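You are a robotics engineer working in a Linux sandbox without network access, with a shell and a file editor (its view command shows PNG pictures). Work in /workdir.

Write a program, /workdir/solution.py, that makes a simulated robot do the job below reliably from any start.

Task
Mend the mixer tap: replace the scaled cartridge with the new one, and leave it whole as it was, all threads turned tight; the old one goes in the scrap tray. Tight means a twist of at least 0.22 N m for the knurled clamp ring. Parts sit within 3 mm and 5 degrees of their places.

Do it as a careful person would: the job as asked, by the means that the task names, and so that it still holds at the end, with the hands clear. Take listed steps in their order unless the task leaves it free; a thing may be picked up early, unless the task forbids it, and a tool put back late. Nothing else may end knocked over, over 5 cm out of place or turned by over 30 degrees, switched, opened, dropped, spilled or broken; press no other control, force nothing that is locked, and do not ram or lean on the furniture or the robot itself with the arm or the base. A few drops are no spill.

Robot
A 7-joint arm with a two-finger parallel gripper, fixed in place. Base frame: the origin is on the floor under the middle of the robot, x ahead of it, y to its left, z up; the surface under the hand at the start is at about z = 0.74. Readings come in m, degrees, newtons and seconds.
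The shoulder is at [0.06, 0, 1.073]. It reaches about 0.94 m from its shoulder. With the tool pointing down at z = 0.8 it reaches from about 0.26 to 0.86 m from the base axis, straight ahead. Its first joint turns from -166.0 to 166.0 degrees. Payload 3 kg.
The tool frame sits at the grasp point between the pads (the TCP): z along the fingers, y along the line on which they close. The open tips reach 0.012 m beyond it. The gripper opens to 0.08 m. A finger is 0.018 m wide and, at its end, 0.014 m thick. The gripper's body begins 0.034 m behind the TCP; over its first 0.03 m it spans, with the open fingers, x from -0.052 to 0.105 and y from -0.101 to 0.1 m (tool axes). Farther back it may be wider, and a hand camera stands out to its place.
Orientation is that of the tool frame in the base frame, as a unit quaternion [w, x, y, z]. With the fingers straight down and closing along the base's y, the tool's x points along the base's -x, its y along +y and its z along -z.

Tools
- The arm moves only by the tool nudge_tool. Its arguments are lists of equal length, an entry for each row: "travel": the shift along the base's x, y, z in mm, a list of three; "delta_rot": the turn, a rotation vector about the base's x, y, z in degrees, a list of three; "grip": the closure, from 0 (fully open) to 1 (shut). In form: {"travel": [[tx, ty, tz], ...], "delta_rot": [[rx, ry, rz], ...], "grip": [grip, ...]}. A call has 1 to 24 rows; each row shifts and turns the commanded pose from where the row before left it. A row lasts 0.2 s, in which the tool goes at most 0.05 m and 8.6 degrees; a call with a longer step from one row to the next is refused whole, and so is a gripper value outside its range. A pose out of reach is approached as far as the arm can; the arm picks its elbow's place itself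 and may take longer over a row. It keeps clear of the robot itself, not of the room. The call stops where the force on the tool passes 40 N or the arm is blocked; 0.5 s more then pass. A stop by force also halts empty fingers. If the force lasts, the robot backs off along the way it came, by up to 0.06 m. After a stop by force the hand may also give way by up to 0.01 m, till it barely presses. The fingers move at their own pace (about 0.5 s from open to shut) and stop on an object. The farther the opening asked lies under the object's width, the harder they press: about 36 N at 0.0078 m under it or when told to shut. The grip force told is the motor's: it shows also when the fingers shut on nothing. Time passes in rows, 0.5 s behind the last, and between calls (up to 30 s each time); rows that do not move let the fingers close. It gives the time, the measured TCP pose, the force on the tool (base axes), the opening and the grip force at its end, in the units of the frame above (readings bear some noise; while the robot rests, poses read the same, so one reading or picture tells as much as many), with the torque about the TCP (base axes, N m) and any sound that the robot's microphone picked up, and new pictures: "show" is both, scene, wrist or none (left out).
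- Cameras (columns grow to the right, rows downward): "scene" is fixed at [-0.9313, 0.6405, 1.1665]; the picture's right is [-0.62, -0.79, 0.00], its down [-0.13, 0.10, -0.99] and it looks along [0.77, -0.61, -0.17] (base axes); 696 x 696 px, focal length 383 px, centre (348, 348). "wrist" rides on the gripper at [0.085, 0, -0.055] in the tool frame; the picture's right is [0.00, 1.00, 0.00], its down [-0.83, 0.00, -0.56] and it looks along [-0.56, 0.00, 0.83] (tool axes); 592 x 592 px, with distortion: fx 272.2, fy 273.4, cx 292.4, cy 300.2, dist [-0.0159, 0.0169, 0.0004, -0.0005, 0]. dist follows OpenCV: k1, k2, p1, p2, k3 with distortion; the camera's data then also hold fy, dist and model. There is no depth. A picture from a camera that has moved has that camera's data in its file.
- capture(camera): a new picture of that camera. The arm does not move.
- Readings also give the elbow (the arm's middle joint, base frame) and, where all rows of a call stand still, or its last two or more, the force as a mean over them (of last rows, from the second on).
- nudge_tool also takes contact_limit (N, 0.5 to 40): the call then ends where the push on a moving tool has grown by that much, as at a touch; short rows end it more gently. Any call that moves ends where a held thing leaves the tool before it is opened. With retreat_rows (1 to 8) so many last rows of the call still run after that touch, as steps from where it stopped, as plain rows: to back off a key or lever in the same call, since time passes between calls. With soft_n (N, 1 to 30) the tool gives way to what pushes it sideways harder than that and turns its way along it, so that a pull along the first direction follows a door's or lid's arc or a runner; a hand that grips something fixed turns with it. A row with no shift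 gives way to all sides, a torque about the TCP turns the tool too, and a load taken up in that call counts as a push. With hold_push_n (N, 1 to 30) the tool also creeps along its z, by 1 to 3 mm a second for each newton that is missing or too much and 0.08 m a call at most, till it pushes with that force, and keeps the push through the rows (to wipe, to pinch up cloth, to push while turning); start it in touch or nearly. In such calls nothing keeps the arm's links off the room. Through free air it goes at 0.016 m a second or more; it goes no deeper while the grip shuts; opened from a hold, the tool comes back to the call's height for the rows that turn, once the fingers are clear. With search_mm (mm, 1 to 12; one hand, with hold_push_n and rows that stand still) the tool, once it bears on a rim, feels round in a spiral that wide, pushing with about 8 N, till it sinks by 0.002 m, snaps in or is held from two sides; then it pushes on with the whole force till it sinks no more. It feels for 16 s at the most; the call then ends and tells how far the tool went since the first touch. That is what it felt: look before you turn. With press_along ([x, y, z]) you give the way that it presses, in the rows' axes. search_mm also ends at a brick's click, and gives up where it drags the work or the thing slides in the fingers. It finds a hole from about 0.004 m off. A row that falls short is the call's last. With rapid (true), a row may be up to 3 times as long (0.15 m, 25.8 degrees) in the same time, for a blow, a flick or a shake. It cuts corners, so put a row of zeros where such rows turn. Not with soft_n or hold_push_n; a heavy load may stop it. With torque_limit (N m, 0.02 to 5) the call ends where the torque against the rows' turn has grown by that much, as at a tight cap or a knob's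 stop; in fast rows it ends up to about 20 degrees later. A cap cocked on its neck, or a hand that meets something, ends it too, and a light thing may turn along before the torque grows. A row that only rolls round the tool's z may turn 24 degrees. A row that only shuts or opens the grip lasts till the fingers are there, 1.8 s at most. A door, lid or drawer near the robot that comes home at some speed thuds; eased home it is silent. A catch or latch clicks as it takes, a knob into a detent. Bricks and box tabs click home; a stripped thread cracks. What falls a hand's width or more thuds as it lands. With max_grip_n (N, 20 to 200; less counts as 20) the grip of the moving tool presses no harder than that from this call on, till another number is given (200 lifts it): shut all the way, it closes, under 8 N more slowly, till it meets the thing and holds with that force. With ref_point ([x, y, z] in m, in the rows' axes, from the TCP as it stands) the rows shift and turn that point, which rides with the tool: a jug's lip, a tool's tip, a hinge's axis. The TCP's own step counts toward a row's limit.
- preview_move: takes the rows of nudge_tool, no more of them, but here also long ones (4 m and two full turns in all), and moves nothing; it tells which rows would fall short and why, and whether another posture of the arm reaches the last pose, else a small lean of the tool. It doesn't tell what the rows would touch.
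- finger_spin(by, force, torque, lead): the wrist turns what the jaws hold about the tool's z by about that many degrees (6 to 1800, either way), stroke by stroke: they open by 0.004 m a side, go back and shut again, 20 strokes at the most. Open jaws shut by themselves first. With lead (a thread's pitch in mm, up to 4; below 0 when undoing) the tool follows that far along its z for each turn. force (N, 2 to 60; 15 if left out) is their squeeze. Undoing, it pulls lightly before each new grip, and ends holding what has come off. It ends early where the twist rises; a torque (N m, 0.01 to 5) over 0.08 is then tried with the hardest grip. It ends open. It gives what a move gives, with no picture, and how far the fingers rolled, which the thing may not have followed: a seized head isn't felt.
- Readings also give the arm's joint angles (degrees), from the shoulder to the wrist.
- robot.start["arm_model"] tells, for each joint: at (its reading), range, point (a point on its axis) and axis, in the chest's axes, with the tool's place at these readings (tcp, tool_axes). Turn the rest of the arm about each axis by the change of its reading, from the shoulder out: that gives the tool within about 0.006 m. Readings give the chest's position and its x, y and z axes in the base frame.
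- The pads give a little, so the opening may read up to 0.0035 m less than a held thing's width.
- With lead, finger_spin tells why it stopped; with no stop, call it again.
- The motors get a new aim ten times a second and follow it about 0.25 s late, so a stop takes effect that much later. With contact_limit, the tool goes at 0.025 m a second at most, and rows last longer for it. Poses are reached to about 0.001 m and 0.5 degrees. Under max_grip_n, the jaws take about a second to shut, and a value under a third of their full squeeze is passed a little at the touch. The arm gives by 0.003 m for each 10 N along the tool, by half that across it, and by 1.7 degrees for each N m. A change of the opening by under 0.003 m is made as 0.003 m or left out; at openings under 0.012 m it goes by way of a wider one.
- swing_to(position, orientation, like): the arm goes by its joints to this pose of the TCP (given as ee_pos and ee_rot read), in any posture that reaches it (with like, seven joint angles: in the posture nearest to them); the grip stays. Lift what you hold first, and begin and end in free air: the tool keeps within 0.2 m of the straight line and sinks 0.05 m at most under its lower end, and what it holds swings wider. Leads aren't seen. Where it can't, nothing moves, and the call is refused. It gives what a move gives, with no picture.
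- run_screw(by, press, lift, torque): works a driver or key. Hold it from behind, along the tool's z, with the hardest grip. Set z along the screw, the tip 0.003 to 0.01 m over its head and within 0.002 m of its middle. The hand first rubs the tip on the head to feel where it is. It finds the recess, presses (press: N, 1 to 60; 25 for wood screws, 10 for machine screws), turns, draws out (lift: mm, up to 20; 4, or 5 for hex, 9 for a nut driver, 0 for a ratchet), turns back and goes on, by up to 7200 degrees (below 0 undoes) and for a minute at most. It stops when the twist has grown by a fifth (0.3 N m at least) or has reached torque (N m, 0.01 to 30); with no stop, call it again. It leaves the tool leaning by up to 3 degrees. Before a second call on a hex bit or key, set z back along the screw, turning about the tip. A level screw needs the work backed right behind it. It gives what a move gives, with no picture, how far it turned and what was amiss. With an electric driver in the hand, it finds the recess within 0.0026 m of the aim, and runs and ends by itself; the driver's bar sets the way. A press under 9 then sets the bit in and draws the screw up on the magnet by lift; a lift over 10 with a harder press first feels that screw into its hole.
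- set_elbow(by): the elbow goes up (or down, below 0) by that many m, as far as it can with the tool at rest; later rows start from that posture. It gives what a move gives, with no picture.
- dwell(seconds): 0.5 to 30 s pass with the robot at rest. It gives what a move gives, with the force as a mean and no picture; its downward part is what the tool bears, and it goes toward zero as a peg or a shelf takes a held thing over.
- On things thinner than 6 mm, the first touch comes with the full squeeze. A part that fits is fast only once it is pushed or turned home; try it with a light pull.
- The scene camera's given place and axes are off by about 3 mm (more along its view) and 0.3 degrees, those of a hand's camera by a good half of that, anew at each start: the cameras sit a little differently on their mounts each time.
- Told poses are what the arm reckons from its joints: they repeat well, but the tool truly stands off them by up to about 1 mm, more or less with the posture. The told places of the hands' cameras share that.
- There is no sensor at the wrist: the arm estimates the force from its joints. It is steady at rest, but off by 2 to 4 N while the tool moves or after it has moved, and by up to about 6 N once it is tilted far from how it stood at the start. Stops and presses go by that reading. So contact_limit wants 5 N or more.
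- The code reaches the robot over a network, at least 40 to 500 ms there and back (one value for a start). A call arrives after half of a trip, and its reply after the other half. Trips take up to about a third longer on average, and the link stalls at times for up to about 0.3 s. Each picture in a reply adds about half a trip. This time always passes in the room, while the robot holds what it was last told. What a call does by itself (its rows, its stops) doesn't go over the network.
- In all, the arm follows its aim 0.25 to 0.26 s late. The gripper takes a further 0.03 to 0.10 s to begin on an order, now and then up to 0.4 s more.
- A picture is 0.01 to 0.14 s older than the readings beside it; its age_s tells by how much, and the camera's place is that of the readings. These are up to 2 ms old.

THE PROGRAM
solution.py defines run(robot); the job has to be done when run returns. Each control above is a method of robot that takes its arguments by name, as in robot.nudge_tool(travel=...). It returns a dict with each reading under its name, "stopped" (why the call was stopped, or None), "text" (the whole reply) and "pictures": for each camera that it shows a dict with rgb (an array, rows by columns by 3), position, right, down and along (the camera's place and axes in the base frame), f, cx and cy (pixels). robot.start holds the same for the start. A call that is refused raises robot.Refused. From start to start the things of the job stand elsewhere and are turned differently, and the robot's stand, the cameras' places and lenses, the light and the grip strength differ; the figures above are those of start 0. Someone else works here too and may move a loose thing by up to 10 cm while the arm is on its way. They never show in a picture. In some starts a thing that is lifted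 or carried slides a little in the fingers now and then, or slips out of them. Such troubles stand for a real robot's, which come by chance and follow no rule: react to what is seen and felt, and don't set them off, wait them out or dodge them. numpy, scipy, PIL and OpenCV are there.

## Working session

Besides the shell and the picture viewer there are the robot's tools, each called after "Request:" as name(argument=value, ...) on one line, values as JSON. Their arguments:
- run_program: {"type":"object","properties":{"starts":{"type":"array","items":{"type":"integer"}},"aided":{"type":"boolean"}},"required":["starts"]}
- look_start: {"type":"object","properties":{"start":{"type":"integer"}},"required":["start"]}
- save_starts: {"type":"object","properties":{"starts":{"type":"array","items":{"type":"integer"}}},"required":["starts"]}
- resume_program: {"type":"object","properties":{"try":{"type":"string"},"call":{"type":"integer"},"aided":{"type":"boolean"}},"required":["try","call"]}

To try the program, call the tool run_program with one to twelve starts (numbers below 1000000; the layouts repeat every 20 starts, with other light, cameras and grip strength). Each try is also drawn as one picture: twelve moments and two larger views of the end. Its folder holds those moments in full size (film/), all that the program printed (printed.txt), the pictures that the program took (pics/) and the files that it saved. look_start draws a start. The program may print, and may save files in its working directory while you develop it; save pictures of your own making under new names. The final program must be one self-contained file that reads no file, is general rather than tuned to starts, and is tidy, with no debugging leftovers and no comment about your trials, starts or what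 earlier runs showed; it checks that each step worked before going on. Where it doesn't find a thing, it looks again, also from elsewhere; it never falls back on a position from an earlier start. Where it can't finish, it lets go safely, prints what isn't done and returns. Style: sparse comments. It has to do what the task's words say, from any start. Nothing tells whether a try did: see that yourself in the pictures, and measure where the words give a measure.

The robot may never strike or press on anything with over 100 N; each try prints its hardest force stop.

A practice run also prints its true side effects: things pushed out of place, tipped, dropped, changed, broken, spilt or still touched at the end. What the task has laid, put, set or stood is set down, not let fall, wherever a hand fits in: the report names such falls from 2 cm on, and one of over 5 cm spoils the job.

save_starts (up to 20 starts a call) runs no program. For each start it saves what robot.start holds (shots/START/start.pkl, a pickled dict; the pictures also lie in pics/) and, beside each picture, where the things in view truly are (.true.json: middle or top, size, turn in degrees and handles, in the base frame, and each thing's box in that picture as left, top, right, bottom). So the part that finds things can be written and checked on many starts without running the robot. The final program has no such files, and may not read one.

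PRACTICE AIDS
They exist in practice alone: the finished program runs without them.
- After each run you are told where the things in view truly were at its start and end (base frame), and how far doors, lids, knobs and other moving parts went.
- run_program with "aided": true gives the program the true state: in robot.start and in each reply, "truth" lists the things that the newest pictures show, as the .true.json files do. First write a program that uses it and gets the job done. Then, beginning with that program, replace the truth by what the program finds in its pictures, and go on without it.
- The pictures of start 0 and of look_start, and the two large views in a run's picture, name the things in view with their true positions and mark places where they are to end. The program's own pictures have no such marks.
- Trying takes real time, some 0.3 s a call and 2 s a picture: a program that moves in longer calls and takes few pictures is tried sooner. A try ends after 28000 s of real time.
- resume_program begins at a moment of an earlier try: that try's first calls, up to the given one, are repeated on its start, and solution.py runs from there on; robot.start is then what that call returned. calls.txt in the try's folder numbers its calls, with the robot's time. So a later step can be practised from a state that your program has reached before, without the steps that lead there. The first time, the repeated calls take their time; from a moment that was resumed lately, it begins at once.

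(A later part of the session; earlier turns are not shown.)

View /tmp/a.png

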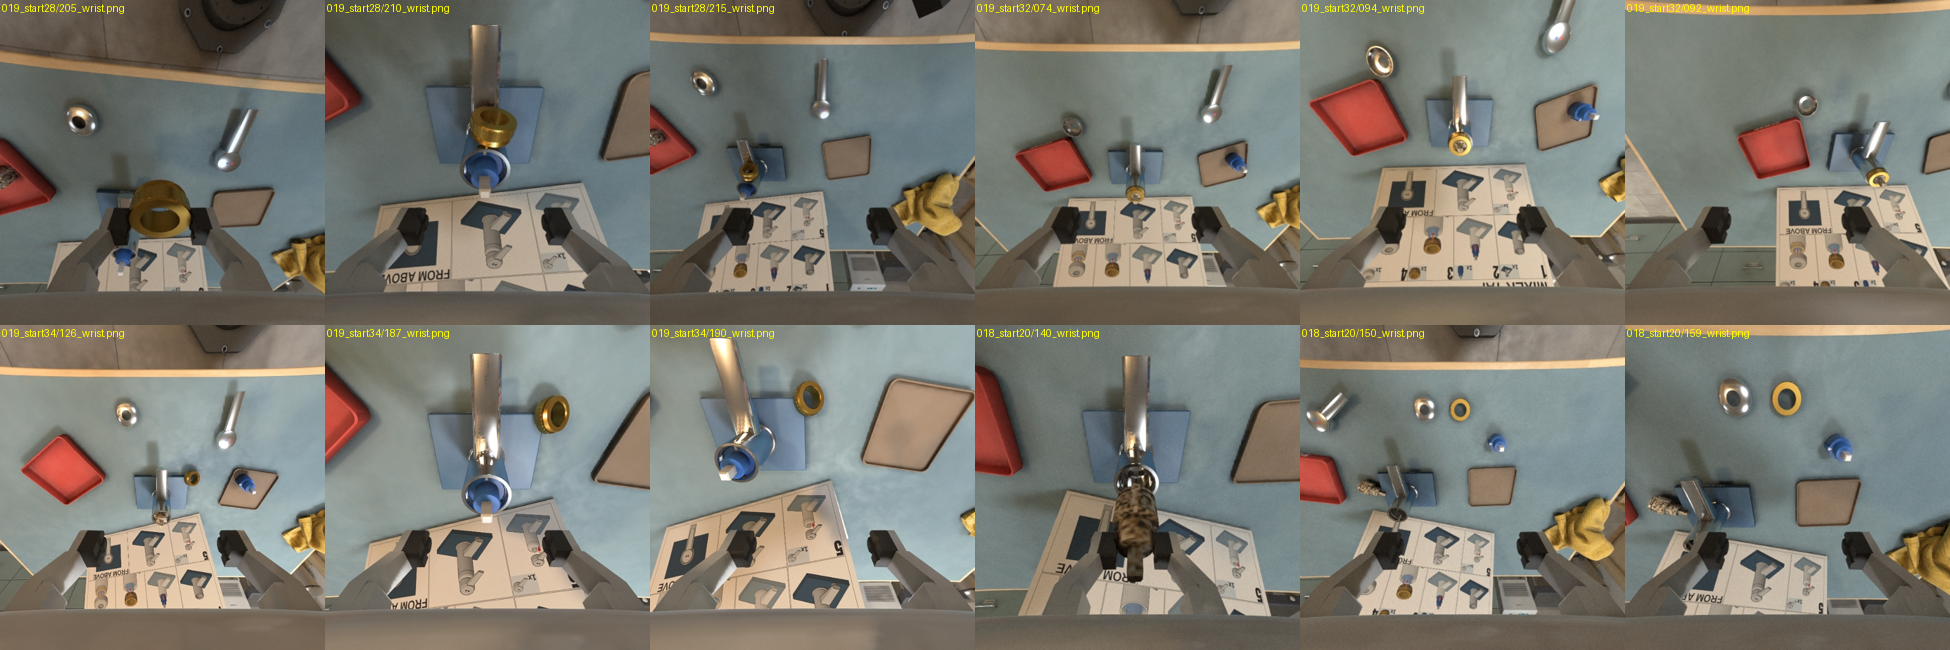

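```bash
cd /workdir; ls; ls dev; wc -l dev/sol.py; sed -n 1,420p dev/sol.py
```

```text
dev
pics
runs
shots
solution.py
start0
aided.py
base.py
brief.sh
build.sh
d1.py
d2.py
d3.py
d4.py
d5.py
d6.py
d7.py
e1.py
e10.py
e2.py
e3.py
e4.py
e5.py
e6.py
e7.py
e8.py
e9.py
hook.py
lay.py
logs.py
mont.py
mount.pkl
mount2.pkl
off.py
pick.py
sol.py
t1.py
t2.py
t3.py
t4.py
t5.py
t6.py
t7.py
t8.py
t9.py
vis.py
980 dev/sol.py
"""Replaces the cartridge of a mixer tap.

Things are found by fitting wire models of them to the edges in the wrist camera's pictures.
A pose is [x, y, z, yaw, lean about x, lean about y] in metres and degrees. A part's origin is
the middle of its foot, and its x points away from its handle, rib or spout. The hand's origin
is the TCP, its z points up the fingers and its x away from the camera.
"""
import itertools
import math
from collections import namedtuple
from functools import partial

import cv2
import numpy as np
from scipy.spatial.transform import Rotation as Rot

MM = 1e-3
X, Y, Z = np.eye(3)
TABLE = 0.74
CARRY = TABLE + 0.187
SHOULDER = np.array([0.06, 0.0])
OPENING = 0.08
FLIP = Rot.from_euler('y', 180, degrees=True)
ROLL_LOW, ROLL_HIGH = -185, 100
THREAD_LEAD = 1.5 * MM / 360


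class Failure(Exception):
    """The job cannot go on."""


class Lost(Exception):
    """The part is not in the fingers."""


# ---------------------------------------------------------------- poses

def wrap(angle):
    return (angle + 180) % 360 - 180


def unit(v):
    return v / np.linalg.norm(v, axis=-1, keepdims=True)


def turn(yaw):
    return Rot.from_euler('z', yaw, degrees=True)


def bearing(position):
    return math.degrees(math.atan2(position[1] - SHOULDER[1], position[0] - SHOULDER[0]))


def offset(x=0.0, y=0.0, z=0.0, yaw=0.0, roll=0.0, pitch=0.0):
    return np.array([x, y, z, yaw, roll, pitch])


def upright(position, z, yaw):
    return offset(position[0], position[1], z, yaw)


def attitude(pose):
    return Rot.from_rotvec([pose[4], pose[5], 0], degrees=True) * turn(pose[3])


def pose_of(position, rotation, near_yaw):
    up = rotation.apply(Z)
    lean = np.cross(Z, up)
    size = np.linalg.norm(lean)
    lean *= math.degrees(math.atan2(size, up[2])) / max(size, 1e-12)
    yaw = (Rot.from_rotvec(lean, degrees=True).inv() * rotation).as_rotvec(degrees=True)[2]
    return np.r_[position, near_yaw + wrap(yaw - near_yaw), lean[:2]]


def place(pose, points):
    return points @ attitude(pose).as_matrix().T + pose[:3]


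def local(pose, points):
    return (points - pose[:3]) @ attitude(pose).as_matrix()


def compose(a, b):
    return pose_of(place(a, b[:3]), attitude(a) * attitude(b), a[3] + b[3])


def inverse(pose):
    return pose_of(local(pose, np.zeros(3)), attitude(pose).inv(), -pose[3])


def apart(a, b):
    return math.hypot(a[0] - b[0], a[1] - b[1])


def lean_of(pose):
    return math.hypot(pose[4], pose[5])


# ---------------------------------------------------------------- wire models, in mm

def circle(r, z, n=48, y=0.0):
    a = np.linspace(0, 2 * np.pi, n, endpoint=False)[:, None] + [0, 0.001]
    return np.stack([r * np.cos(a), y + r * np.sin(a), z + 0 * a], -1)


def line(a, b, n=12):
    t = np.linspace(0.08, 0.92, n)[:, None, None] + [[0], [0.001]]
    return np.array(a) * (1 - t) + np.array(b) * t


def mirrored(a, b, n=12):
    flip = np.array([1, -1, 1])
    return np.vstack([line(a, b, n), line(a * flip, b * flip, n)])


def rectangle(x0, x1, half, z, n=12):
    corners = [(x0, -half, z), (x1, -half, z), (x1, half, z), (x0, half, z)]
    return np.vstack([line(corners[i - 1], corners[i], n) for i in range(4)])


class Shape:
    """Short pieces of a thing's edges, and the drums (r, z0, z1) and blocks (x0, x1, half y, z0, z1)
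    that can hide them. Outlined drums also show their sides; nothing under the floor is seen."""

    def __init__(self, wires, drums=(), blocks=(), outlined=(), floor=-1.0):
        self.wires, self.outlined, self.floor = np.vstack(wires), outlined, floor
        self.drums, self.blocks = [*drums, *outlined], blocks

    def above(self, floor):
        return Shape([self.wires], self.drums, self.blocks, self.outlined, floor)

    def points(self, pose):
        return place(pose, self.wires[:, 0] * MM)

    def hides(self, points, eye):
        rays = points[:, None] + unit(eye - points)[:, None] * np.geomspace(0.8, 170, 50)[:, None]
        x, y, z = np.moveaxis(rays, -1, 0)
        radius, solid = np.hypot(x, y), np.zeros(x.shape, bool)
        for r, z0, z1 in self.drums:
            solid |= (radius < r - 0.3) & (z > z0) & (z < z1 - 0.3)
        for x0, x1, half, z0, z1 in self.blocks:
            solid |= (x > x0 + 0.3) & (x < x1) & (abs(y) < half - 0.3) & (z > z0) & (z < z1 - 0.3)
        return solid.any(1)

    def edges(self, pose, view):
        eye = local(pose, view.eye) / MM
        far, towards = math.hypot(eye[0], eye[1]), math.atan2(eye[1], eye[0])
        pieces = [self.wires]
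        for (r, z0, z1), side in itertools.product(self.outlined, (-1, 1)):
            if far > 1.5 * r:
                a = towards + side * math.acos(r / far)
                x, y = r * math.cos(a), r * math.sin(a)
                pieces.append(line((x, y, z0), (x, y, z1), 8))
        pieces = np.vstack(pieces)
        p = pieces[:, 0]
        return pieces[(p[:, 2] > self.floor) & ~self.hides(p, eye) & view.shows(place(pose, p * MM))] * MM


PLATE_TOP = rectangle(-58.7, 55, 74.8, 14.9, 24)
PLATE_FRONT = line((-58.9, -74, 0), (-58.9, 74, 0), 24)
TAP_BLOCKS = [(-58, 55, 74.7, 0, 14), (-110, 0, 16, 35, 75)]
TAP_DRUMS = [(29, 15, 20), (25, 15, 107)]
HUB = np.vstack([circle(20, 22.85), circle(2.65, 24.45, 12, 4), circle(2.65, 24.45, 12, -4)])
HANDLE = np.vstack([mirrored((-25, 10.4, 18), (-92, 8, 28.5)), line((-92, -8, 28.5), (-92, 8, 28.5), 5)])
TRAY_RIM = rectangle(-69, 69, 79, 30, 20)

STAND = Shape([PLATE_TOP, PLATE_FRONT], [*TAP_DRUMS, (24, 107, 128)], TAP_BLOCKS)
WHOLE_TAP = Shape([PLATE_TOP, PLATE_FRONT, HUB + 128 * Z, HANDLE + 128 * Z], [*TAP_DRUMS, (20, 107, 150)],
                  [*TAP_BLOCKS, (-55, 0, 9, 140, 145.5), (-91, -55, 7, 148, 150.5)])
TAP_HULL = Shape([PLATE_TOP, circle(25, 108), circle(25, 139), rectangle(-110, 0, 14, 75)])
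LEAFLET_SPACE = Shape([line((80 + z / 2, -270, z), (80 + z / 2, 220, z), 30) for z in range(30, 280, 30)])
TRAY = Shape([TRAY_RIM])
FINGERTIPS = np.vstack([mirrored((x, 36, 0), (x, 60, 0)) for x in (-12, -6, 0, 6, 12)])
FOOTPRINT = np.vstack([circle(r, 0, 2 * r) for r in range(5, 62, 4)])
CARTRIDGE = Shape([circle(17.3, 29.5), circle(11.7, 50, 36), circle(11.7, 29.5, 24), circle(17.2, 2.1, 36),
                   rectangle(-4.3, 4.3, 4.3, 67.6, 4), rectangle(-19.4, -12.6, 1.55, 29.7, 5),
                   mirrored((-4.5, 4.5, 50), (-4.5, 4.5, 66), 6), mirrored((4.5, 4.5, 50), (4.5, 4.5, 66), 6),
                   mirrored((-19, 3.6, 3), (-19, 3.6, 29.5), 8)],
                  blocks=[(-4.5, 4.5, 4.5, 50, 67), (-19, 0, 3.6, 2, 29.5)],
                  outlined=[(17.2, 2, 29.5), (11.7, 29.5, 50)])

# seat, poised: the foot's height over the bench when home and just before it meets the tap;
# sunk: how much of it is hidden when home (mm); grip: the TCP over its foot; push: N to put it home.
Part = namedtuple('Part', 'name shape seat poised sunk grip width keyed push')
LEVER = Part('lever', Shape([HUB, HANDLE, circle(21.6, 0.3, 32)], [(21.6, 0, 6), (20, 0, 22.8)],
                            [(-55, 0, 9, 12, 17.5), (-91, -55, 7, 20, 22.5)]),
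             0.128, 0.143, -1, 0.015, 0.043, True, 28)
SHROUD = Part('shroud', Shape([circle(22.5, 16.05), circle(9.7, 19.05, 36), circle(23.9, -0.15)],
                              [(23.6, 0, 5), (22.5, 0, 15.5)]),
              0.108, 0.124, 5, 0.0145, 0.0465, False, 26)
RING = Part('clamp ring', Shape([circle(20.2, 18.45), circle(12.7, 18.85, 36), circle(20.7, 7.15), circle(19.3, 0.3)],
                                [(19.3, 0, 8), (20.2, 8, 18.4)]),
            0.101, 0.125, 12, 0.021, 0.041, False, 0)
NEW = Part('new cartridge', CARTRIDGE, 0.071, 0.112, 40, 0.051, 0.024, True, 12)
OLD = NEW._replace(name='old cartridge')


# ---------------------------------------------------------------- pictures

def sample(image, uv):
    flat = uv.reshape(-1, 2).astype(np.float32)
    grid = np.resize(flat, (len(flat) // 1024 + 1, 1024, 2))
    out = cv2.remap(image, grid, None, cv2.INTER_LINEAR)
    return out.reshape(-1, *image.shape[2:])[:len(flat)].reshape(*uv.shape[:-1], *image.shape[2:])


def gradients(colour):
    weighted = colour * np.float32([1, 2.5, 2.5])
    return cv2.Scharr(weighted, -1, 1, 0) / 32, cv2.Scharr(weighted, -1, 0, 1) / 32


class View:
    """A wrist picture. Its colours are log brightness, redness and blueness; the mount corrects
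    the camera's told place by a shift and a turn in its own axes."""

    def __init__(self, picture, hand, width, mount):
        self.picture, self.hand = picture, hand
        self.focal = np.array([picture['f'], picture.get('fy', picture['f'])])
        self.centre = np.array([picture['cx'], picture['cy']])
        self.dist = np.array(picture.get('dist', np.zeros(5)), float)
        self.set_mount(mount)
        smooth = cv2.GaussianBlur(picture['rgb'].astype(np.float32), (0, 0), 0.7)
        r, g, b = np.log(smooth + 12).transpose(2, 0, 1)
        self.colour = np.dstack([(r + g + b) / 3, cv2.GaussianBlur(np.dstack([r - g, b - g]), (0, 0), 0.7)])
        self.gx, self.gy = gradients(self.colour)
        self.backdrop = np.median(self.colour[:len(r) // 2:4, ::4], (0, 1))
        self.open = np.pad(np.ones((r.shape[0] - 6, r.shape[1] - 6), np.uint8), 3)
        self.open[int(self.project(place(hand, np.array([-0.012, 0, 0.033])))[1]) - 3:] = 0
        pad = ((-0.001, -0.012), (0.015, -0.012), (-0.001, 0.007), (0.015, 0.007))
        link = ((0.008, 0.008), (0.015, -0.012), (0.012, 0.034), (0.034, 0.034))
        for side, outline in itertools.product((-1, 1), (pad, link)):
            self.cover([(x, side * (width / 2 + y), z) for x in (-0.008, 0.009) for y, z in outline])

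    def set_mount(self, mount):
        axes = np.array([self.picture[k] for k in ('right', 'down', 'along')], float)
        self.mount = mount
        self.eye = self.picture['position'] + mount[:3] @ axes
        self.axes = Rot.from_rotvec(mount[3:], degrees=True).as_matrix() @ axes

    def cover(self, points, pose=None):
        uv = self.project(place(self.hand if pose is None else pose, np.array(points)))
        cv2.fillConvexPoly(self.open, cv2.convexHull(np.round(uv).astype(np.int32)), 0)

    def project(self, points):
        q = (points - self.eye) @ self.axes.T
        x, y = np.moveaxis(np.clip(q[..., :2] / np.maximum(q[..., 2:], 1e-4), -2, 2), -1, 0)
        k1, k2, p1, p2 = self.dist[:4]
        r2 = x * x + y * y
        k = 1 + r2 * (k1 + r2 * k2)
        bent = [x * k + 2 * p1 * x * y + p2 * (r2 + 2 * x * x), y * k + 2 * p2 * x * y + p1 * (r2 + 2 * y * y)]
        return np.stack(bent, -1) * self.focal + self.centre

    def shows(self, points):
        return sample(self.open, self.project(points)) > 0

    def colour_at(self, pose, wire):
        return sample(self.colour, self.project(place(pose, wire[:, 0] * MM)))

    def match(self, pieces, reach):
        """For each piece of edge: the nearest clear edge within reach (px), its normal and a weight."""
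        uv, ahead = np.moveaxis(self.project(pieces), 1, 0)
        normal = unit(ahead - uv + 1e-12)[:, ::-1] * [1, -1]
        steps = np.arange(-reach - 1, reach + 1.01, 0.5)
        across = uv[:, None] + steps[:, None] * normal[:, None]
        gx, gy = sample(self.gx, across), sample(self.gy, across)
        nx, ny = normal.T[:, :, None, None]
        edge = np.maximum(np.linalg.norm(gx * nx + gy * ny, axis=-1) - np.linalg.norm(gx * ny - gy * nx, axis=-1), 0)
        before, mid, after = edge[:, :-2], edge[:, 1:-1], edge[:, 2:]
        peak = (mid >= before) & (mid > after)
        best = np.arange(len(uv)), (peak * mid / (mid + 0.04) * np.exp(-0.5 * (steps[1:-1] / reach) ** 2)).argmax(1)
        a, b, c = before[best], mid[best], after[best]
        shift = steps[1:-1][best[1]] + peak[best] * 0.25 * (a - c) / np.minimum(a - 2 * b + c, -1e-6)
        return uv + shift[:, None] * normal, normal, peak[best] * b ** 2 / (b ** 2 + 0.025 ** 2)


class Plan:
    """A view redrawn as one level of the room seen from above."""

    def __init__(self, view, centre, half, z, step):
        grid = np.arange(-half, half, step)
        x, y = np.meshgrid(centre[0] + grid, centre[1] + grid)
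        self.step, self.points = step, np.dstack([x, y, z + 0 * x])
        uv = view.project(self.points)
        self.colour = sample(view.colour, uv)
        self.seen = cv2.erode(sample(view.open, uv), np.ones((3, 3), np.uint8)).astype(np.float32)
        gx, gy = gradients(self.colour)
        xx, yy, xy = (gx * gx).sum(2), (gy * gy).sum(2), (gx * gy).sum(2)
        weight = self.seen / (xx + yy + 0.025 ** 2)
        self.flow = [cv2.GaussianBlur(part * weight, (0, 0), 0.8) for part in (xx - yy, 2 * xy)]

    def mean(self, image, wire, yaw=0.0, weights=1.0):
        """For every place: the mean of the image under the wire laid there."""
        cells = np.round(turn(yaw).apply(wire[:, 0])[:, :2] * MM / self.step).astype(int)
        half = abs(cells).max()
        kernel = np.zeros((2 * half + 1, 2 * half + 1), np.float32)
        np.add.at(kernel, (cells[:, 1] + half, cells[:, 0] + half), weights / len(wire))
        return cv2.filter2D(image.astype(np.float32), -1, kernel, borderType=cv2.BORDER_CONSTANT)

    def echo(self, wire, yaw=0.0):
        """For every place: how well the edges there follow the wire."""
        dx, dy, _ = turn(yaw).apply(wire[:, 1] - wire[:, 0]).T
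        twice = 2 * np.arctan2(dx, -dy)
        return self.mean(self.flow[0], wire, yaw, np.cos(twice)) + self.mean(self.flow[1], wire, yaw, np.sin(twice))

    def peaks(self, score, count, yaws=(0.0,)):
        """The poses on the bench with the best local maxima of score(yaw)."""
        scores = np.array([score(yaw) for yaw in yaws])
        best, found = scores.max(0), []
        for _ in range(count):
            i, j = np.unravel_index(best.argmax(), best.shape)
            found.append(upright(self.points[i, j], TABLE, yaws[scores[:, i, j].argmax()]))
            cv2.circle(best, (int(j), int(i)), 10, -1.0, -1)
        return found


def fit(views, shape, pose, slack, reaches=(4, 3, 2, 2), mount_slack=None):
    """Draws a shape onto the pictures' edges, held near the pose by slack (mm, degrees).
    Gives the new pose and the share of the shape's edges that were met."""
    slack = np.array(slack, float) * [MM, MM, MM, 1, 1, 1]
    u = np.zeros(6 if mount_slack is None else 12)
    for reach in reaches:
        now = pose + u[:6] * slack
        pieces = [shape.edges(now, view) for view in views]
        if min(map(len, pieces)) < 25:
            return pose, 0.0
        found = [view.match(place(now, p), reach) for view, p in zip(views, pieces)]
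        targets, normals, weights = map(np.concatenate, zip(*found))

        def misfit(u):
            if mount_slack is not None:
                for view in views:
                    view.set_mount(u[6:] * mount_slack)
            uv = [view.project(place(pose + u[:6] * slack, p[:, 0])) for view, p in zip(views, pieces)]
            return ((np.concatenate(uv) - targets) * normals).sum(1)

        miss, prior = misfit(u), np.eye(len(u))
        slope = np.array([(misfit(u + 1e-3 * e) - miss) / 1e-3 for e in prior]).T
        step = np.zeros(len(u))
        for _ in range(8):
            w = weights / (1 + ((miss + slope @ step) / max(0.5, reach / 4)) ** 2)
            step = -np.linalg.solve(slope.T @ (slope * w[:, None]) + prior, slope.T @ (w * miss) + u)
        u = u + step
    return pose + u[:6] * slack, float(np.mean(weights * np.exp(-0.5 * misfit(u) ** 2)))


def best_fit(view, shape, seeds, slack, reaches=(4, 3, 2, 2)):
    results = [fit([view], shape, seed, slack, reaches) for seed in seeds]
    return max(results, key=lambda result: result[1], default=(None, 0.0))


def around(pose, x=0.0, y=0.0, z=0.0, yaw=0.0, pitch=0.0):
    """The pose, and poses that far (mm, degrees) off it each way."""
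    steps = np.diag([x * MM, y * MM, z * MM, yaw, 0, pitch])
    return [pose] + [compose(pose, sign * step) for step in steps if step.any() for sign in (-1, 1)]


# ---------------------------------------------------------------- finding things

def spot_tap(view, shape, least):
    plan = Plan(view, place(view.hand, 0.1 * X), 0.5, TABLE + 0.015, 3 * MM)
    inner, outer = rectangle(-48, 45, 65, 0), rectangle(-70, 66, 86, 0)
    blue = np.clip(plan.colour[..., 2], -0.05, 0.2) * plan.seen

    def score(yaw):
        return plan.echo(PLATE_TOP, yaw) + 3 * (plan.mean(blue, inner, yaw) - plan.mean(blue, outer, yaw))

    seeds = [compose(p, offset(x, yaw=yaw)) for p in plan.peaks(score, 6, np.arange(0, 180, 4.0))
             for x, yaw in ((0, 0), (-0.004, 180))]
    seeds = [seed for seed in seeds if view.shows(shape.points(seed)).mean() > 0.8]
    pose, support = best_fit(view, shape, seeds, (4, 4, 0, 3, 0, 0))
    return pose if support > least else None


def spot_tray(view, centre, half):
    plan = Plan(view, centre, half, TABLE + 0.03, 3 * MM)
    red = (plan.colour[..., 1] > 0.5) * plan.seen
    inner, outer = rectangle(-55, 55, 65, 0), rectangle(-90, 90, 100, 0)

    def score(yaw):
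        return plan.echo(TRAY_RIM, yaw) + plan.mean(red, inner, yaw) - plan.mean(red, outer, yaw)

    pose, support = fit([view], TRAY, plan.peaks(score, 1, np.arange(0, 180, 4.0))[0], (4, 4, 0, 3, 0, 0))
    return pose if support > 0.3 and np.mean(view.colour_at(pose, inner + 10 * Z)[:, 1] > 0.5) > 0.45 else None


def looks_like(view, part, pose):
    if part is LEVER:
        red, blue = (np.median(view.colour_at(pose, circle(1, 24.5, 8, y)), 0) for y in (4, -4))
        return red[1] - blue[1] + blue[2] - red[2] > 0.15
    if part.shape is CARTRIDGE:
        return (np.median(view.colour_at(pose, circle(9, 50))[:, 2]) > 0.12) == (part is NEW)
    top, hole = (np.median(view.colour_at(pose, circle(r, 18.5)), 0) for r in (16, 6))
    if part is RING:
        return top[2] < -0.3
    return top[2] > -0.3 and top[0] - hole[0] > 0.15


def key_yaw(view, part, pose):
    """The yaw that the lever's handle or the cartridge's white mark gives, or None."""
    if part is LEVER:
        handles = [place(compose(pose, offset(yaw=yaw)), HANDLE * MM) for yaw in range(0, 360, 2)]
        met = np.array([np.mean(view.match(handle, 1)[2] * view.shows(handle[:, 0])) for handle in handles])
        return pose[3] + 2 * met.argmax() if met.max() > 0.35 else None
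    track = circle(15, 29.6, 120)
    grey, red, blue = view.colour_at(pose, track).T
    white = grey / 2 + red - blue
    white -= (np.roll(white, 5) + np.roll(white, -5)) / 2
    white[CARTRIDGE.hides(track[:, 0] * [0.9, 0.9, 1], local(pose, view.eye) / MM)] = 0
    return pose[3] + 3 * white.argmax() - 180 if white.max() > 0.25 else None


def spot_part(view, part, centre, half):
    """The pose of a part that stands on the bench or in a tray near the centre, or None."""
    if part is NEW:
        plan = Plan(view, centre, half, TABLE + 0.045, MM)
        blue = np.clip(plan.colour[..., 2], 0.1, 0.3) * 5 * plan.seen
        score = plan.mean(blue, circle(10, 0)) - plan.mean(blue, circle(32, 0))
    else:
        z, *radii = {LEVER: (23, 20), SHROUD: (18, 22.5, 9.7), RING: (18, 20.2, 12.7), OLD: (50, 11.7)}[part]
        plan = Plan(view, centre, half, TABLE + z * MM, MM)
```

```bash
cd /workdir; sed -n 420,900p dev/sol.py
```

```text
        plan = Plan(view, centre, half, TABLE + z * MM, MM)
        score = plan.echo(np.vstack([circle(r, 0, 90) for r in radii]))
    slack, found = (3, 3, 3, 5 * part.keyed, 0, 0), []
    for pose in plan.peaks(lambda yaw: score, 5):
        if part.shape is CARTRIDGE:
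            pose = best_fit(view, part.shape, around(pose, 4, 4), slack)[0]
        yaw = key_yaw(view, part, pose) if part.keyed else 0.0
        seeds = around(upright(pose, pose[2], yaw or 0.0), z=4, yaw=5 * part.keyed)
        pose, support = best_fit(view, part.shape, seeds, slack)
        if support > 0.4 and looks_like(view, part, pose):
            found.append((support, pose))
    return max(found, key=lambda entry: entry[0])[1] if found else None


def refit(view, part, pose):
    """The pose of a part that is still about where it was, or None."""
    seeds = around(pose, 3, 3, 4, 5 * part.keyed)
    pose, support = best_fit(view, part.shape, seeds, (3, 3, 3, 4 * part.keyed, 0, 0))
    return pose if support > 0.52 else None


def clutter(view, pose, wire):
    """The share of the wire's points on the bench that show an edge or a colour other than the bench's."""
    points = place(pose, wire[:, 0] * MM)
    uv = view.project(points[view.shows(points)])
    if not len(uv):
        return 0.0
    edge = np.linalg.norm(np.hypot(sample(view.gx, uv), sample(view.gy, uv)), axis=-1)
    tint = np.linalg.norm(sample(view.colour, uv)[:, 1:] - view.backdrop[1:], axis=-1)
    return float(np.mean((edge > 0.07) | (tint > 0.17)))


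def clearance(hand, points):
    """How near the points come to the open hand on its way down to that pose."""
    x, y, z = local(hand, points).T
    body = [np.maximum(-0.115 - x, x - 0.055), abs(y) - 0.102, 0.033 - z]
    fingers = [abs(x) - 0.01, abs(y) - 0.062 - z / 2, -0.012 - z]
    return np.linalg.norm(np.maximum([body, fingers], 0), axis=1).min()


# ---------------------------------------------------------------- the arm

class Arm:
    def __init__(self, robot):
        self.robot, self.grip, self.mount = robot, 0.0, np.zeros(6)
        self.snapped = False
        self.note(robot.start)

    def note(self, reply):
        w, x, y, z = reply['ee_rot']
        position = np.array(reply['ee_pos'], float)
        self.reply, self.width, self.roll = reply, reply['grip_width'], reply['joint angles'][6]
        self.pose = pose_of(position, Rot.from_quat([x, y, z, w]) * FLIP, bearing(position) - self.roll)
        self.snapped |= 'snap' in str(reply.get('heard'))

    def rows(self, travel, turns, **options):
        """Runs the rows; False if they were stopped."""
        for i in range(0, len(travel), 24):
            shifts = (np.array(travel[i:i + 24]) / MM).tolist()
            self.note(self.robot.nudge_tool(travel=shifts, delta_rot=np.array(turns[i:i + 24]).tolist(),
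                                            grip=[self.grip] * len(shifts), **options))
            if 'left the tool' in str(self.reply['stopped']):
                raise Lost
            if self.reply['stopped']:
                return False
        return True

    def still(self, count=1, **options):
        return self.rows(np.zeros((count, 3)), np.zeros((count, 3)), **options)

    def look(self):
        self.still(show='wrist')
        return View(self.reply['pictures']['wrist'], self.pose, self.width, self.mount)

    def set_grip(self, grip):
        self.grip = grip
        self.still()

    def steps(self, poses):
        turns = [(attitude(b) * attitude(a).inv()).as_rotvec(degrees=True) for a, b in zip(poses, poses[1:])]
        return np.diff(np.array(poses)[:, :3], axis=0), np.array(turns)

    def go(self, goal, step=0.035, **options):
        goal = self.unwound(goal)
        change = goal - self.pose
        count = math.ceil(max(np.linalg.norm(change[:3]) / step, np.linalg.norm(change[3:]) / 8, 1))
        return self.rows(*self.steps(np.linspace(self.pose, goal, count + 1)), **options)

    def lift(self, by, step=0.02):
        count = math.ceil(abs(by) / step)
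        return self.rows([Z * by / count] * count, np.zeros((count, 3)))

    def cross(self, goal):
        """Goes up, across and down."""
        if self.pose[2] < CARRY - 0.005:
            self.lift(CARRY - self.pose[2])
        stages = [goal + offset(z=CARRY - goal[2]), goal] if goal[2] < CARRY else [goal]
        if not all(self.go(stage) for stage in stages):
            raise Failure('something is in the way of the hand')

    def twist(self, by, lead=0.0, step=12, **options):
        count = max(math.ceil(abs(by) / step), 1)
        return self.rows([Z * by * lead / count] * count, [Z * by / count] * count, **options)

    def press(self, force, count, **options):
        self.still(count, hold_push_n=force, press_along=[0, 0, -1], **options)

    def reaches(self, *poses):
        travel, turns = self.steps([self.pose, *poses])
        reply = self.robot.preview_move(travel=(travel / MM).tolist(), delta_rot=turns.tolist(),
                                        grip=[self.grip] * len(poses))
        return 'would fall short' not in reply

    @staticmethod
    def unwound(pose):
        """The same pose, with its yaw counted so that the wrist is nearest the middle of its range."""
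        middle = bearing(pose) - (ROLL_LOW + ROLL_HIGH) / 2
        return pose + offset(yaw=middle + wrap(pose[3] - middle) - pose[3])


# ---------------------------------------------------------------- the job

class Job:
    def __init__(self, robot):
        self.arm = Arm(robot)
        self.tap = self.tray = None
        self.loose = {}
        self.part = self.held = None

    # ------------------------------------------------------------ looking

    def find_tap(self):
        arm, first = self.arm, bearing(self.arm.pose)
        for swing in (None, 0, 45, 0, -45, -90, -45, 0, 45, 90):
            if swing is not None:
                heading = np.clip(first + swing, -150, 150)
                arm.cross(upright(SHOULDER + 0.47 * turn(heading).apply(X)[:2], TABLE + 0.38, heading))
            guess = spot_tap(arm.look(), WHOLE_TAP, 0.5)
            if guess is not None and 0.4 < apart(guess, SHOULDER) < 0.85:
                arm.cross(compose(upright(guess, TABLE, bearing(guess)), offset(-0.16, z=0.37)))
                self.tap = spot_tap(arm.look(), WHOLE_TAP, 0.6)
                if self.tap is not None:
                    return
        raise Failure('the tap was not found')

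    def calibrate(self):
        """Finds the tap's axis and the camera's true place together, from views all round."""
        views = []
        for roll, height in ((70, 0.21), (-15, 0.26), (-100, 0.21), (-180, 0.23), (-25, 0.19)):
            self.arm.cross(upright(self.tap, TABLE + height, bearing(self.tap) - roll))
            views.append(self.arm.look())
        self.tap, support = fit(views, WHOLE_TAP, self.tap, (3, 3, 1, 2, 0, 0), (8, 6, 4, 3, 2, 2),
                                np.array([2 * MM] * 3 + [0.25] * 3))
        if support < 0.5:
            raise Failure('the tap could not be measured')
        self.arm.mount = views[0].mount

    def look_from(self, x, y, height=0.31):
        self.arm.cross(compose(self.tap, offset(x, y, height)))
        return self.look()

    def look(self):
        """Takes a picture; a held part is measured in it and then left out of it."""
        view = self.arm.look()
        if self.part is not None:
            self.measure_held(view)
            view.cover(self.part.shape.wires[:, 0] * MM, compose(view.hand, self.held))
        return view

    def search(self, name, spot, side):
        for x, y in ((-0.16, 0.15), (-0.2, -0.15), (-0.27, 0.1), (-0.1, 0.3), (-0.12, -0.2), (-0.04, 0)):
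            pose = spot(self.look_from(x, y * side))
            if pose is not None:
                return pose
        raise Failure(f'the {name} was not found')

    def find_tray(self):
        self.tray = self.search('scrap tray', lambda view: spot_tray(view, self.tap, 0.5), -1)

    def find_part(self, part):
        self.loose[part] = self.search(part.name, lambda view: spot_part(view, part, view.eye, 0.33), 1)

    def locate(self, part):
        """Looks straight down on a loose part, and gives that view."""
        for _ in range(5):
            if part not in self.loose:
                self.find_part(part)
            last = self.loose.pop(part)
            hands = [compose(upright(last, CARRY + 0.02, self.tap[3] + yaw), offset(0.075)) for yaw in range(0, 360, 30)]
            self.arm.cross(min(hands, key=self.strain))
            view = self.look()
            pose = spot_part(view, part, last, 0.14)
            if pose is not None:
                self.loose[part] = pose
                if apart(pose, last) < 0.015:
                    return view
        raise Failure(f'the {part.name} could not be located')

    def measure_tap(self, view):
        for reach in (3, 9):
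            seeds = around(self.tap, reach, reach, 0, reach)
            pose, support = best_fit(view, STAND, seeds, (reach, reach, 0, 2, 0, 0), (reach + 1, 3, 2, 2))
            if support > 0.55:
                self.tap = pose
                return
        raise Failure('the tap is not where it was')

    def measure_held(self, view):
        part = self.part
        if abs(self.arm.width - part.width) > 0.006:
            raise Lost
        near = around(view.hand, 3, 0, 3, 6 * part.keyed)
        far = [hand for slid in around(view.hand, 7, 0, 7, 14 * part.keyed, 12) for hand in around(slid, 3, 0, 3, 0, 4)]
        for hands, least in ((near, 0.62), (near + far, 0.4)):
            seeds = [compose(hand, self.held) for hand in hands]
            pose, support = best_fit(view, part.shape, seeds, (2, 2, 2, 4 * part.keyed, 1, 1))
            if support > least:
                self.held = compose(inverse(view.hand), pose)
                return

    def seat(self, part):
        return compose(self.tap, offset(z=part.seat))

    def on_tap(self, part):
        """How far the part on the tap is off its seat, or None if it is not there."""
        view = self.look()
        self.measure_tap(view)
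        seeds = [self.seat(part) + offset(z=rise * MM) for rise in (0, 2, 4, 7, 11)]
        pose, support = best_fit(view, part.shape.above(part.sunk), seeds, (0.5, 0.5, 2, 3 * part.keyed, 0.4, 0.4))
        if support > 0.45 and looks_like(view, part, pose):
            return compose(inverse(self.seat(part)), pose)
        return None

    def inspect(self, part):
        self.arm.cross(self.seat(part) + offset(z=part.grip + 0.045))
        return self.on_tap(part)

    # ------------------------------------------------------------ choosing places

    def strain(self, hand, without=None):
        """The cost of a pose of the hand: crowded, near the arm's limits or turned far round."""
        things = [TAP_HULL.points(self.tap), LEAFLET_SPACE.points(self.tap), TRAY.points(self.tray)]
        things += [part.shape.points(pose) for part, pose in self.loose.items() if part is not without]
        roll = bearing(hand) - Arm.unwound(hand)[3]
        return (400 * max(0.025 - clearance(hand, np.vstack(things)), 0) + max(ROLL_LOW - roll, roll - ROLL_HIGH, 0) / 4
                + 200 * max(apart(hand, SHOULDER) - 0.76, 0) + abs(wrap(hand[3] - self.tap[3])) / 400)

    def free_spot(self, part):
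        view = self.look_from(-0.17, 0)
        footprint = np.vstack([FOOTPRINT, *[HANDLE * [1.1, k, 0] for k in (0.7, 1.4, 2.1, 2.8) if part is LEVER]])

        def cost(spot):
            crowding = sum(max(0.13 - apart(spot, other), 0) for other in self.loose.values())
            return (30 * clutter(view, spot, footprint) + self.strain(spot + offset(z=part.grip)) + 40 * crowding
                    + 4 * abs(apart(spot, self.tap) - 0.23))

        return min((compose(self.tap, offset(x, y, yaw=yaw)) for x in (-0.21, -0.19, -0.16)
                    for y in np.arange(-0.2, 0.21, 0.025) for yaw in (0, -60, 60)), key=cost)

    def grasp_for(self, view, part):
        pose = self.loose[part]

        def cost(hand):
            tips = clutter(view, upright(hand, pose[2], hand[3]), FINGERTIPS) * (part.shape is not CARTRIDGE)
            return self.strain(hand, part) + 10 * tips + part.keyed * abs(wrap(hand[3] - pose[3])) / 100

        yaws = range(-40, 41, 10) if part.keyed else range(0, 360, 10)
        return min((compose(pose, offset(z=part.grip, yaw=yaw)) for yaw in yaws), key=cost)

    def over_tray(self):
        """The pose that stands the old cartridge in the tray, leaning no more than the reach asks for."""
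        spot = compose(upright(self.tray, TABLE + 0.004, bearing(self.tray)), offset(-0.022))
        for pitch in (0, 10, 15, 20, 25, 35):
            hand = compose(compose(spot, offset(pitch=-pitch)), offset(z=OLD.grip))
            beyond = hand + np.r_[turn(hand[3]).apply(0.015 * X), 0, 0, 0]
            if self.arm.reaches(beyond + offset(z=CARRY - hand[2]), beyond):
                return hand
        raise Failure('the scrap tray is out of reach')

    def in_tray(self, pose):
        return bool(np.all(abs(local(self.tray, pose[:3])[:2]) < [0.055, 0.065]))

    # ------------------------------------------------------------ handling

    def shut_on(self, part):
        self.arm.set_grip(1.0)
        if abs(self.arm.width - part.width) > 0.004:
            raise Lost

    def carry(self, part, held):
        self.part, self.held = part, held
        self.arm.lift(CARRY - self.arm.pose[2])
        self.look()

    def let_go(self, grip=0.0):
        self.part = None
        self.arm.set_grip(grip)

    def sits_well(self):
        slip = place(self.held, self.part.grip * Z)
        return lean_of(self.held) < 6 and abs(slip[0]) < 0.007 and abs(slip[2]) < 0.007

    def hand_for(self, pose):
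        return compose(pose, inverse(self.held))

    def pick(self, part):
        arm = self.arm
        for _ in range(6):
            hand = self.grasp_for(self.locate(part), part)
            arm.cross(hand + offset(z=0.045))
            pose = refit(self.look(), part, self.loose[part])
            if pose is None:
                continue
            pose[2] = max(pose[2], self.tap[2])
            if not part.keyed:
                pose[3] = hand[3]
            self.loose[part] = pose
            hand = upright(pose, pose[2] + part.grip, hand[3])
            arm.go(hand + offset(z=0.035))
            arm.go(hand, 0.005, contact_limit=12)
            seen = refit(self.look(), part, pose)
            if arm.pose[2] - hand[2] < 0.003 and seen is not None and apart(seen, hand) < 0.004:
                self.shut_on(part)
                held = compose(inverse(arm.pose), seen)
                return self.carry(part, held * [1, 0, 1, 1, 1, 1])
        raise Failure(f'the {part.name} could not be picked up')

    def set_down(self, hand, floor):
        """Lowers the hand till the held part stands on the floor, and leaves it there."""
        def lowered(gap):
            lowest = self.part.shape.points(compose(hand, self.held))[:, 2].min()
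            return hand + offset(z=floor + gap - lowest)

        self.arm.cross(lowered(0.035))
        self.look()
        self.arm.go(lowered(0.002), 0.005, contact_limit=12)
        self.arm.press(4, 8)
        left = compose(self.arm.pose, self.held)
        self.let_go(0.4 if self.part.shape is CARTRIDGE else 0.0)
        self.arm.lift(0.05)
        self.arm.grip = 0.0
        return left

    def park(self, spot):
        part = self.part
        self.loose[part] = left = self.set_down(self.hand_for(spot), spot[2])
        pose = spot_part(self.look(), part, left, 0.06)
        if pose is None:
            self.locate(part)
        else:
            self.loose[part] = pose

    def scrap(self):
        """Stands the held old cartridge in the scrap tray; False if it did not end there."""
        for _ in range(4):
            hand, last = self.over_tray(), self.tray
            self.arm.cross(hand + offset(z=CARRY - hand[2]))
            self.tray = spot_tray(self.look(), last, 0.25)
            if self.tray is None:
                self.find_tray()
            if apart(self.tray, last) < 0.01:
                break
        self.loose[OLD] = self.set_down(hand, TABLE + 0.004)
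        self.arm.lift(CARRY - self.arm.pose[2])
        self.tray = spot_tray(self.look(), self.tray, 0.25)
        if self.tray is None:
            self.find_tray()
        return self.in_tray(self.loose[OLD])

    # ------------------------------------------------------------ work on the tap

    def grasp_on_tap(self, part, off):
        hand = self.seat(part) + offset(z=off[2] + part.grip)
        self.arm.go(hand, 0.005, contact_limit=15) or self.arm.go(hand, 0.005, contact_limit=20)
        if self.arm.pose[2] - hand[2] > 0.004:
            raise Lost
        self.shut_on(part)

    def regrip_ring(self, roll):
        """Takes a fresh, centred hold on the ring at that roll of the wrist; gives its height over its seat."""
        arm = self.arm
        self.let_go(0.25)
        arm.twist(arm.roll - roll, step=22)
        off = self.on_tap(RING)
        if off is None:
            raise Lost
        arm.go(upright(self.tap, self.seat(RING)[2] + off[2] + RING.grip, arm.pose[3]), 0.005)
        self.shut_on(RING)
        return off[2]

    def unscrew(self):
        arm = self.arm
        for _ in range(9):
            rise = self.regrip_ring(ROLL_HIGH)
            arm.twist(arm.roll - ROLL_LOW, THREAD_LEAD)
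            if rise > 0.002:
                before = arm.pose[2]
                arm.lift(0.005, 0.002)
                if arm.pose[2] - before > 0.0035:
                    return
                arm.lift(-0.005)
        raise Failure('the clamp ring does not come off')

    def is_tight(self):
        """Turns on slowly and feels the twist: the pads slip on a tight ring."""
        twists = []
        for _ in range(8):
            self.arm.twist(-5)
            twists.append(self.arm.reply['torque'][2])
        return np.mean(sorted(twists)[-3:]) > 0.38 and np.mean(twists) > 0.2

    def screw_down(self):
        arm = self.arm
        for _ in range(12):
            rise = self.regrip_ring(ROLL_LOW)
            stroke = arm.roll - (ROLL_HIGH - 40)
            if rise > 0.0038:
                arm.twist(stroke, hold_push_n=5)
            elif (not arm.twist(stroke, THREAD_LEAD, torque_limit=0.3) or rise < 0.0005) and rise < 0.0018:
                if self.is_tight():
                    arm.twist(2)
                    return True
        return False

    def take_off(self, part, off):
        if part is RING:
            self.arm.go(self.seat(part) + offset(z=off[2] + part.grip), 0.005, contact_limit=15)
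            self.unscrew()
        else:
            self.grasp_on_tap(part, off)
        self.arm.lift(0.02, 0.005)
        self.carry(part, offset(z=-part.grip))

    def align(self, strict):
        """Brings the held part just over its place; False if strict and it has slid too far in the fingers."""
        arm, part = self.arm, self.part
        goal = self.hand_for(self.tap + offset(z=part.poised))
        arm.cross(goal + offset(z=max(CARRY - goal[2], 0.01)))
        for gap in (0.012, 0, 0, 0, 0, None):
            self.measure_tap(self.look())
            if strict and not self.sits_well():
                return False
            goal = self.hand_for(self.tap + offset(z=part.poised))
            miss = compose(arm.pose, self.held) - self.tap - offset(z=part.poised)
            if gap is None or math.hypot(*miss[:2]) < 0.35 * MM and abs(miss[2]) < 2 * MM and abs(wrap(miss[3])) < 1:
                return True
            # Coming from above each time keeps the joints' friction the same.
            arm.go(goal + offset(z=0.008 + gap), 0.01)
            arm.lift(-0.008, 0.004)

    def insert(self, strict):
        """Lets the held part sink into its place under a light push; False if it does not."""
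        arm, part = self.arm, self.part

        def sunk():
            return compose(arm.pose, self.held)[2] - self.seat(part)[2] < (0.0062 if part is RING else 0.005)

        for _ in range(3):
            if not self.align(strict):
                return False
            arm.press(7, 24 if part is NEW else 14, soft_n=5)
            if not sunk():
                arm.press(10, 4, search_mm=3)
            if sunk():
                self.part = None
                return True
        return False

    def push_home(self, part, force):
        self.arm.press(force, 16, soft_n=5)
        self.arm.press(2, 10, soft_n=3)

    def is_home(self, part):
        self.let_go()
        self.arm.lift(0.035)
        self.arm.go(self.seat(part) + offset(z=part.grip + 0.045))
        off = self.on_tap(part)
        return off is not None and off[2] < 0.001 and abs(off[3]) < 4

    # ------------------------------------------------------------ steps
```

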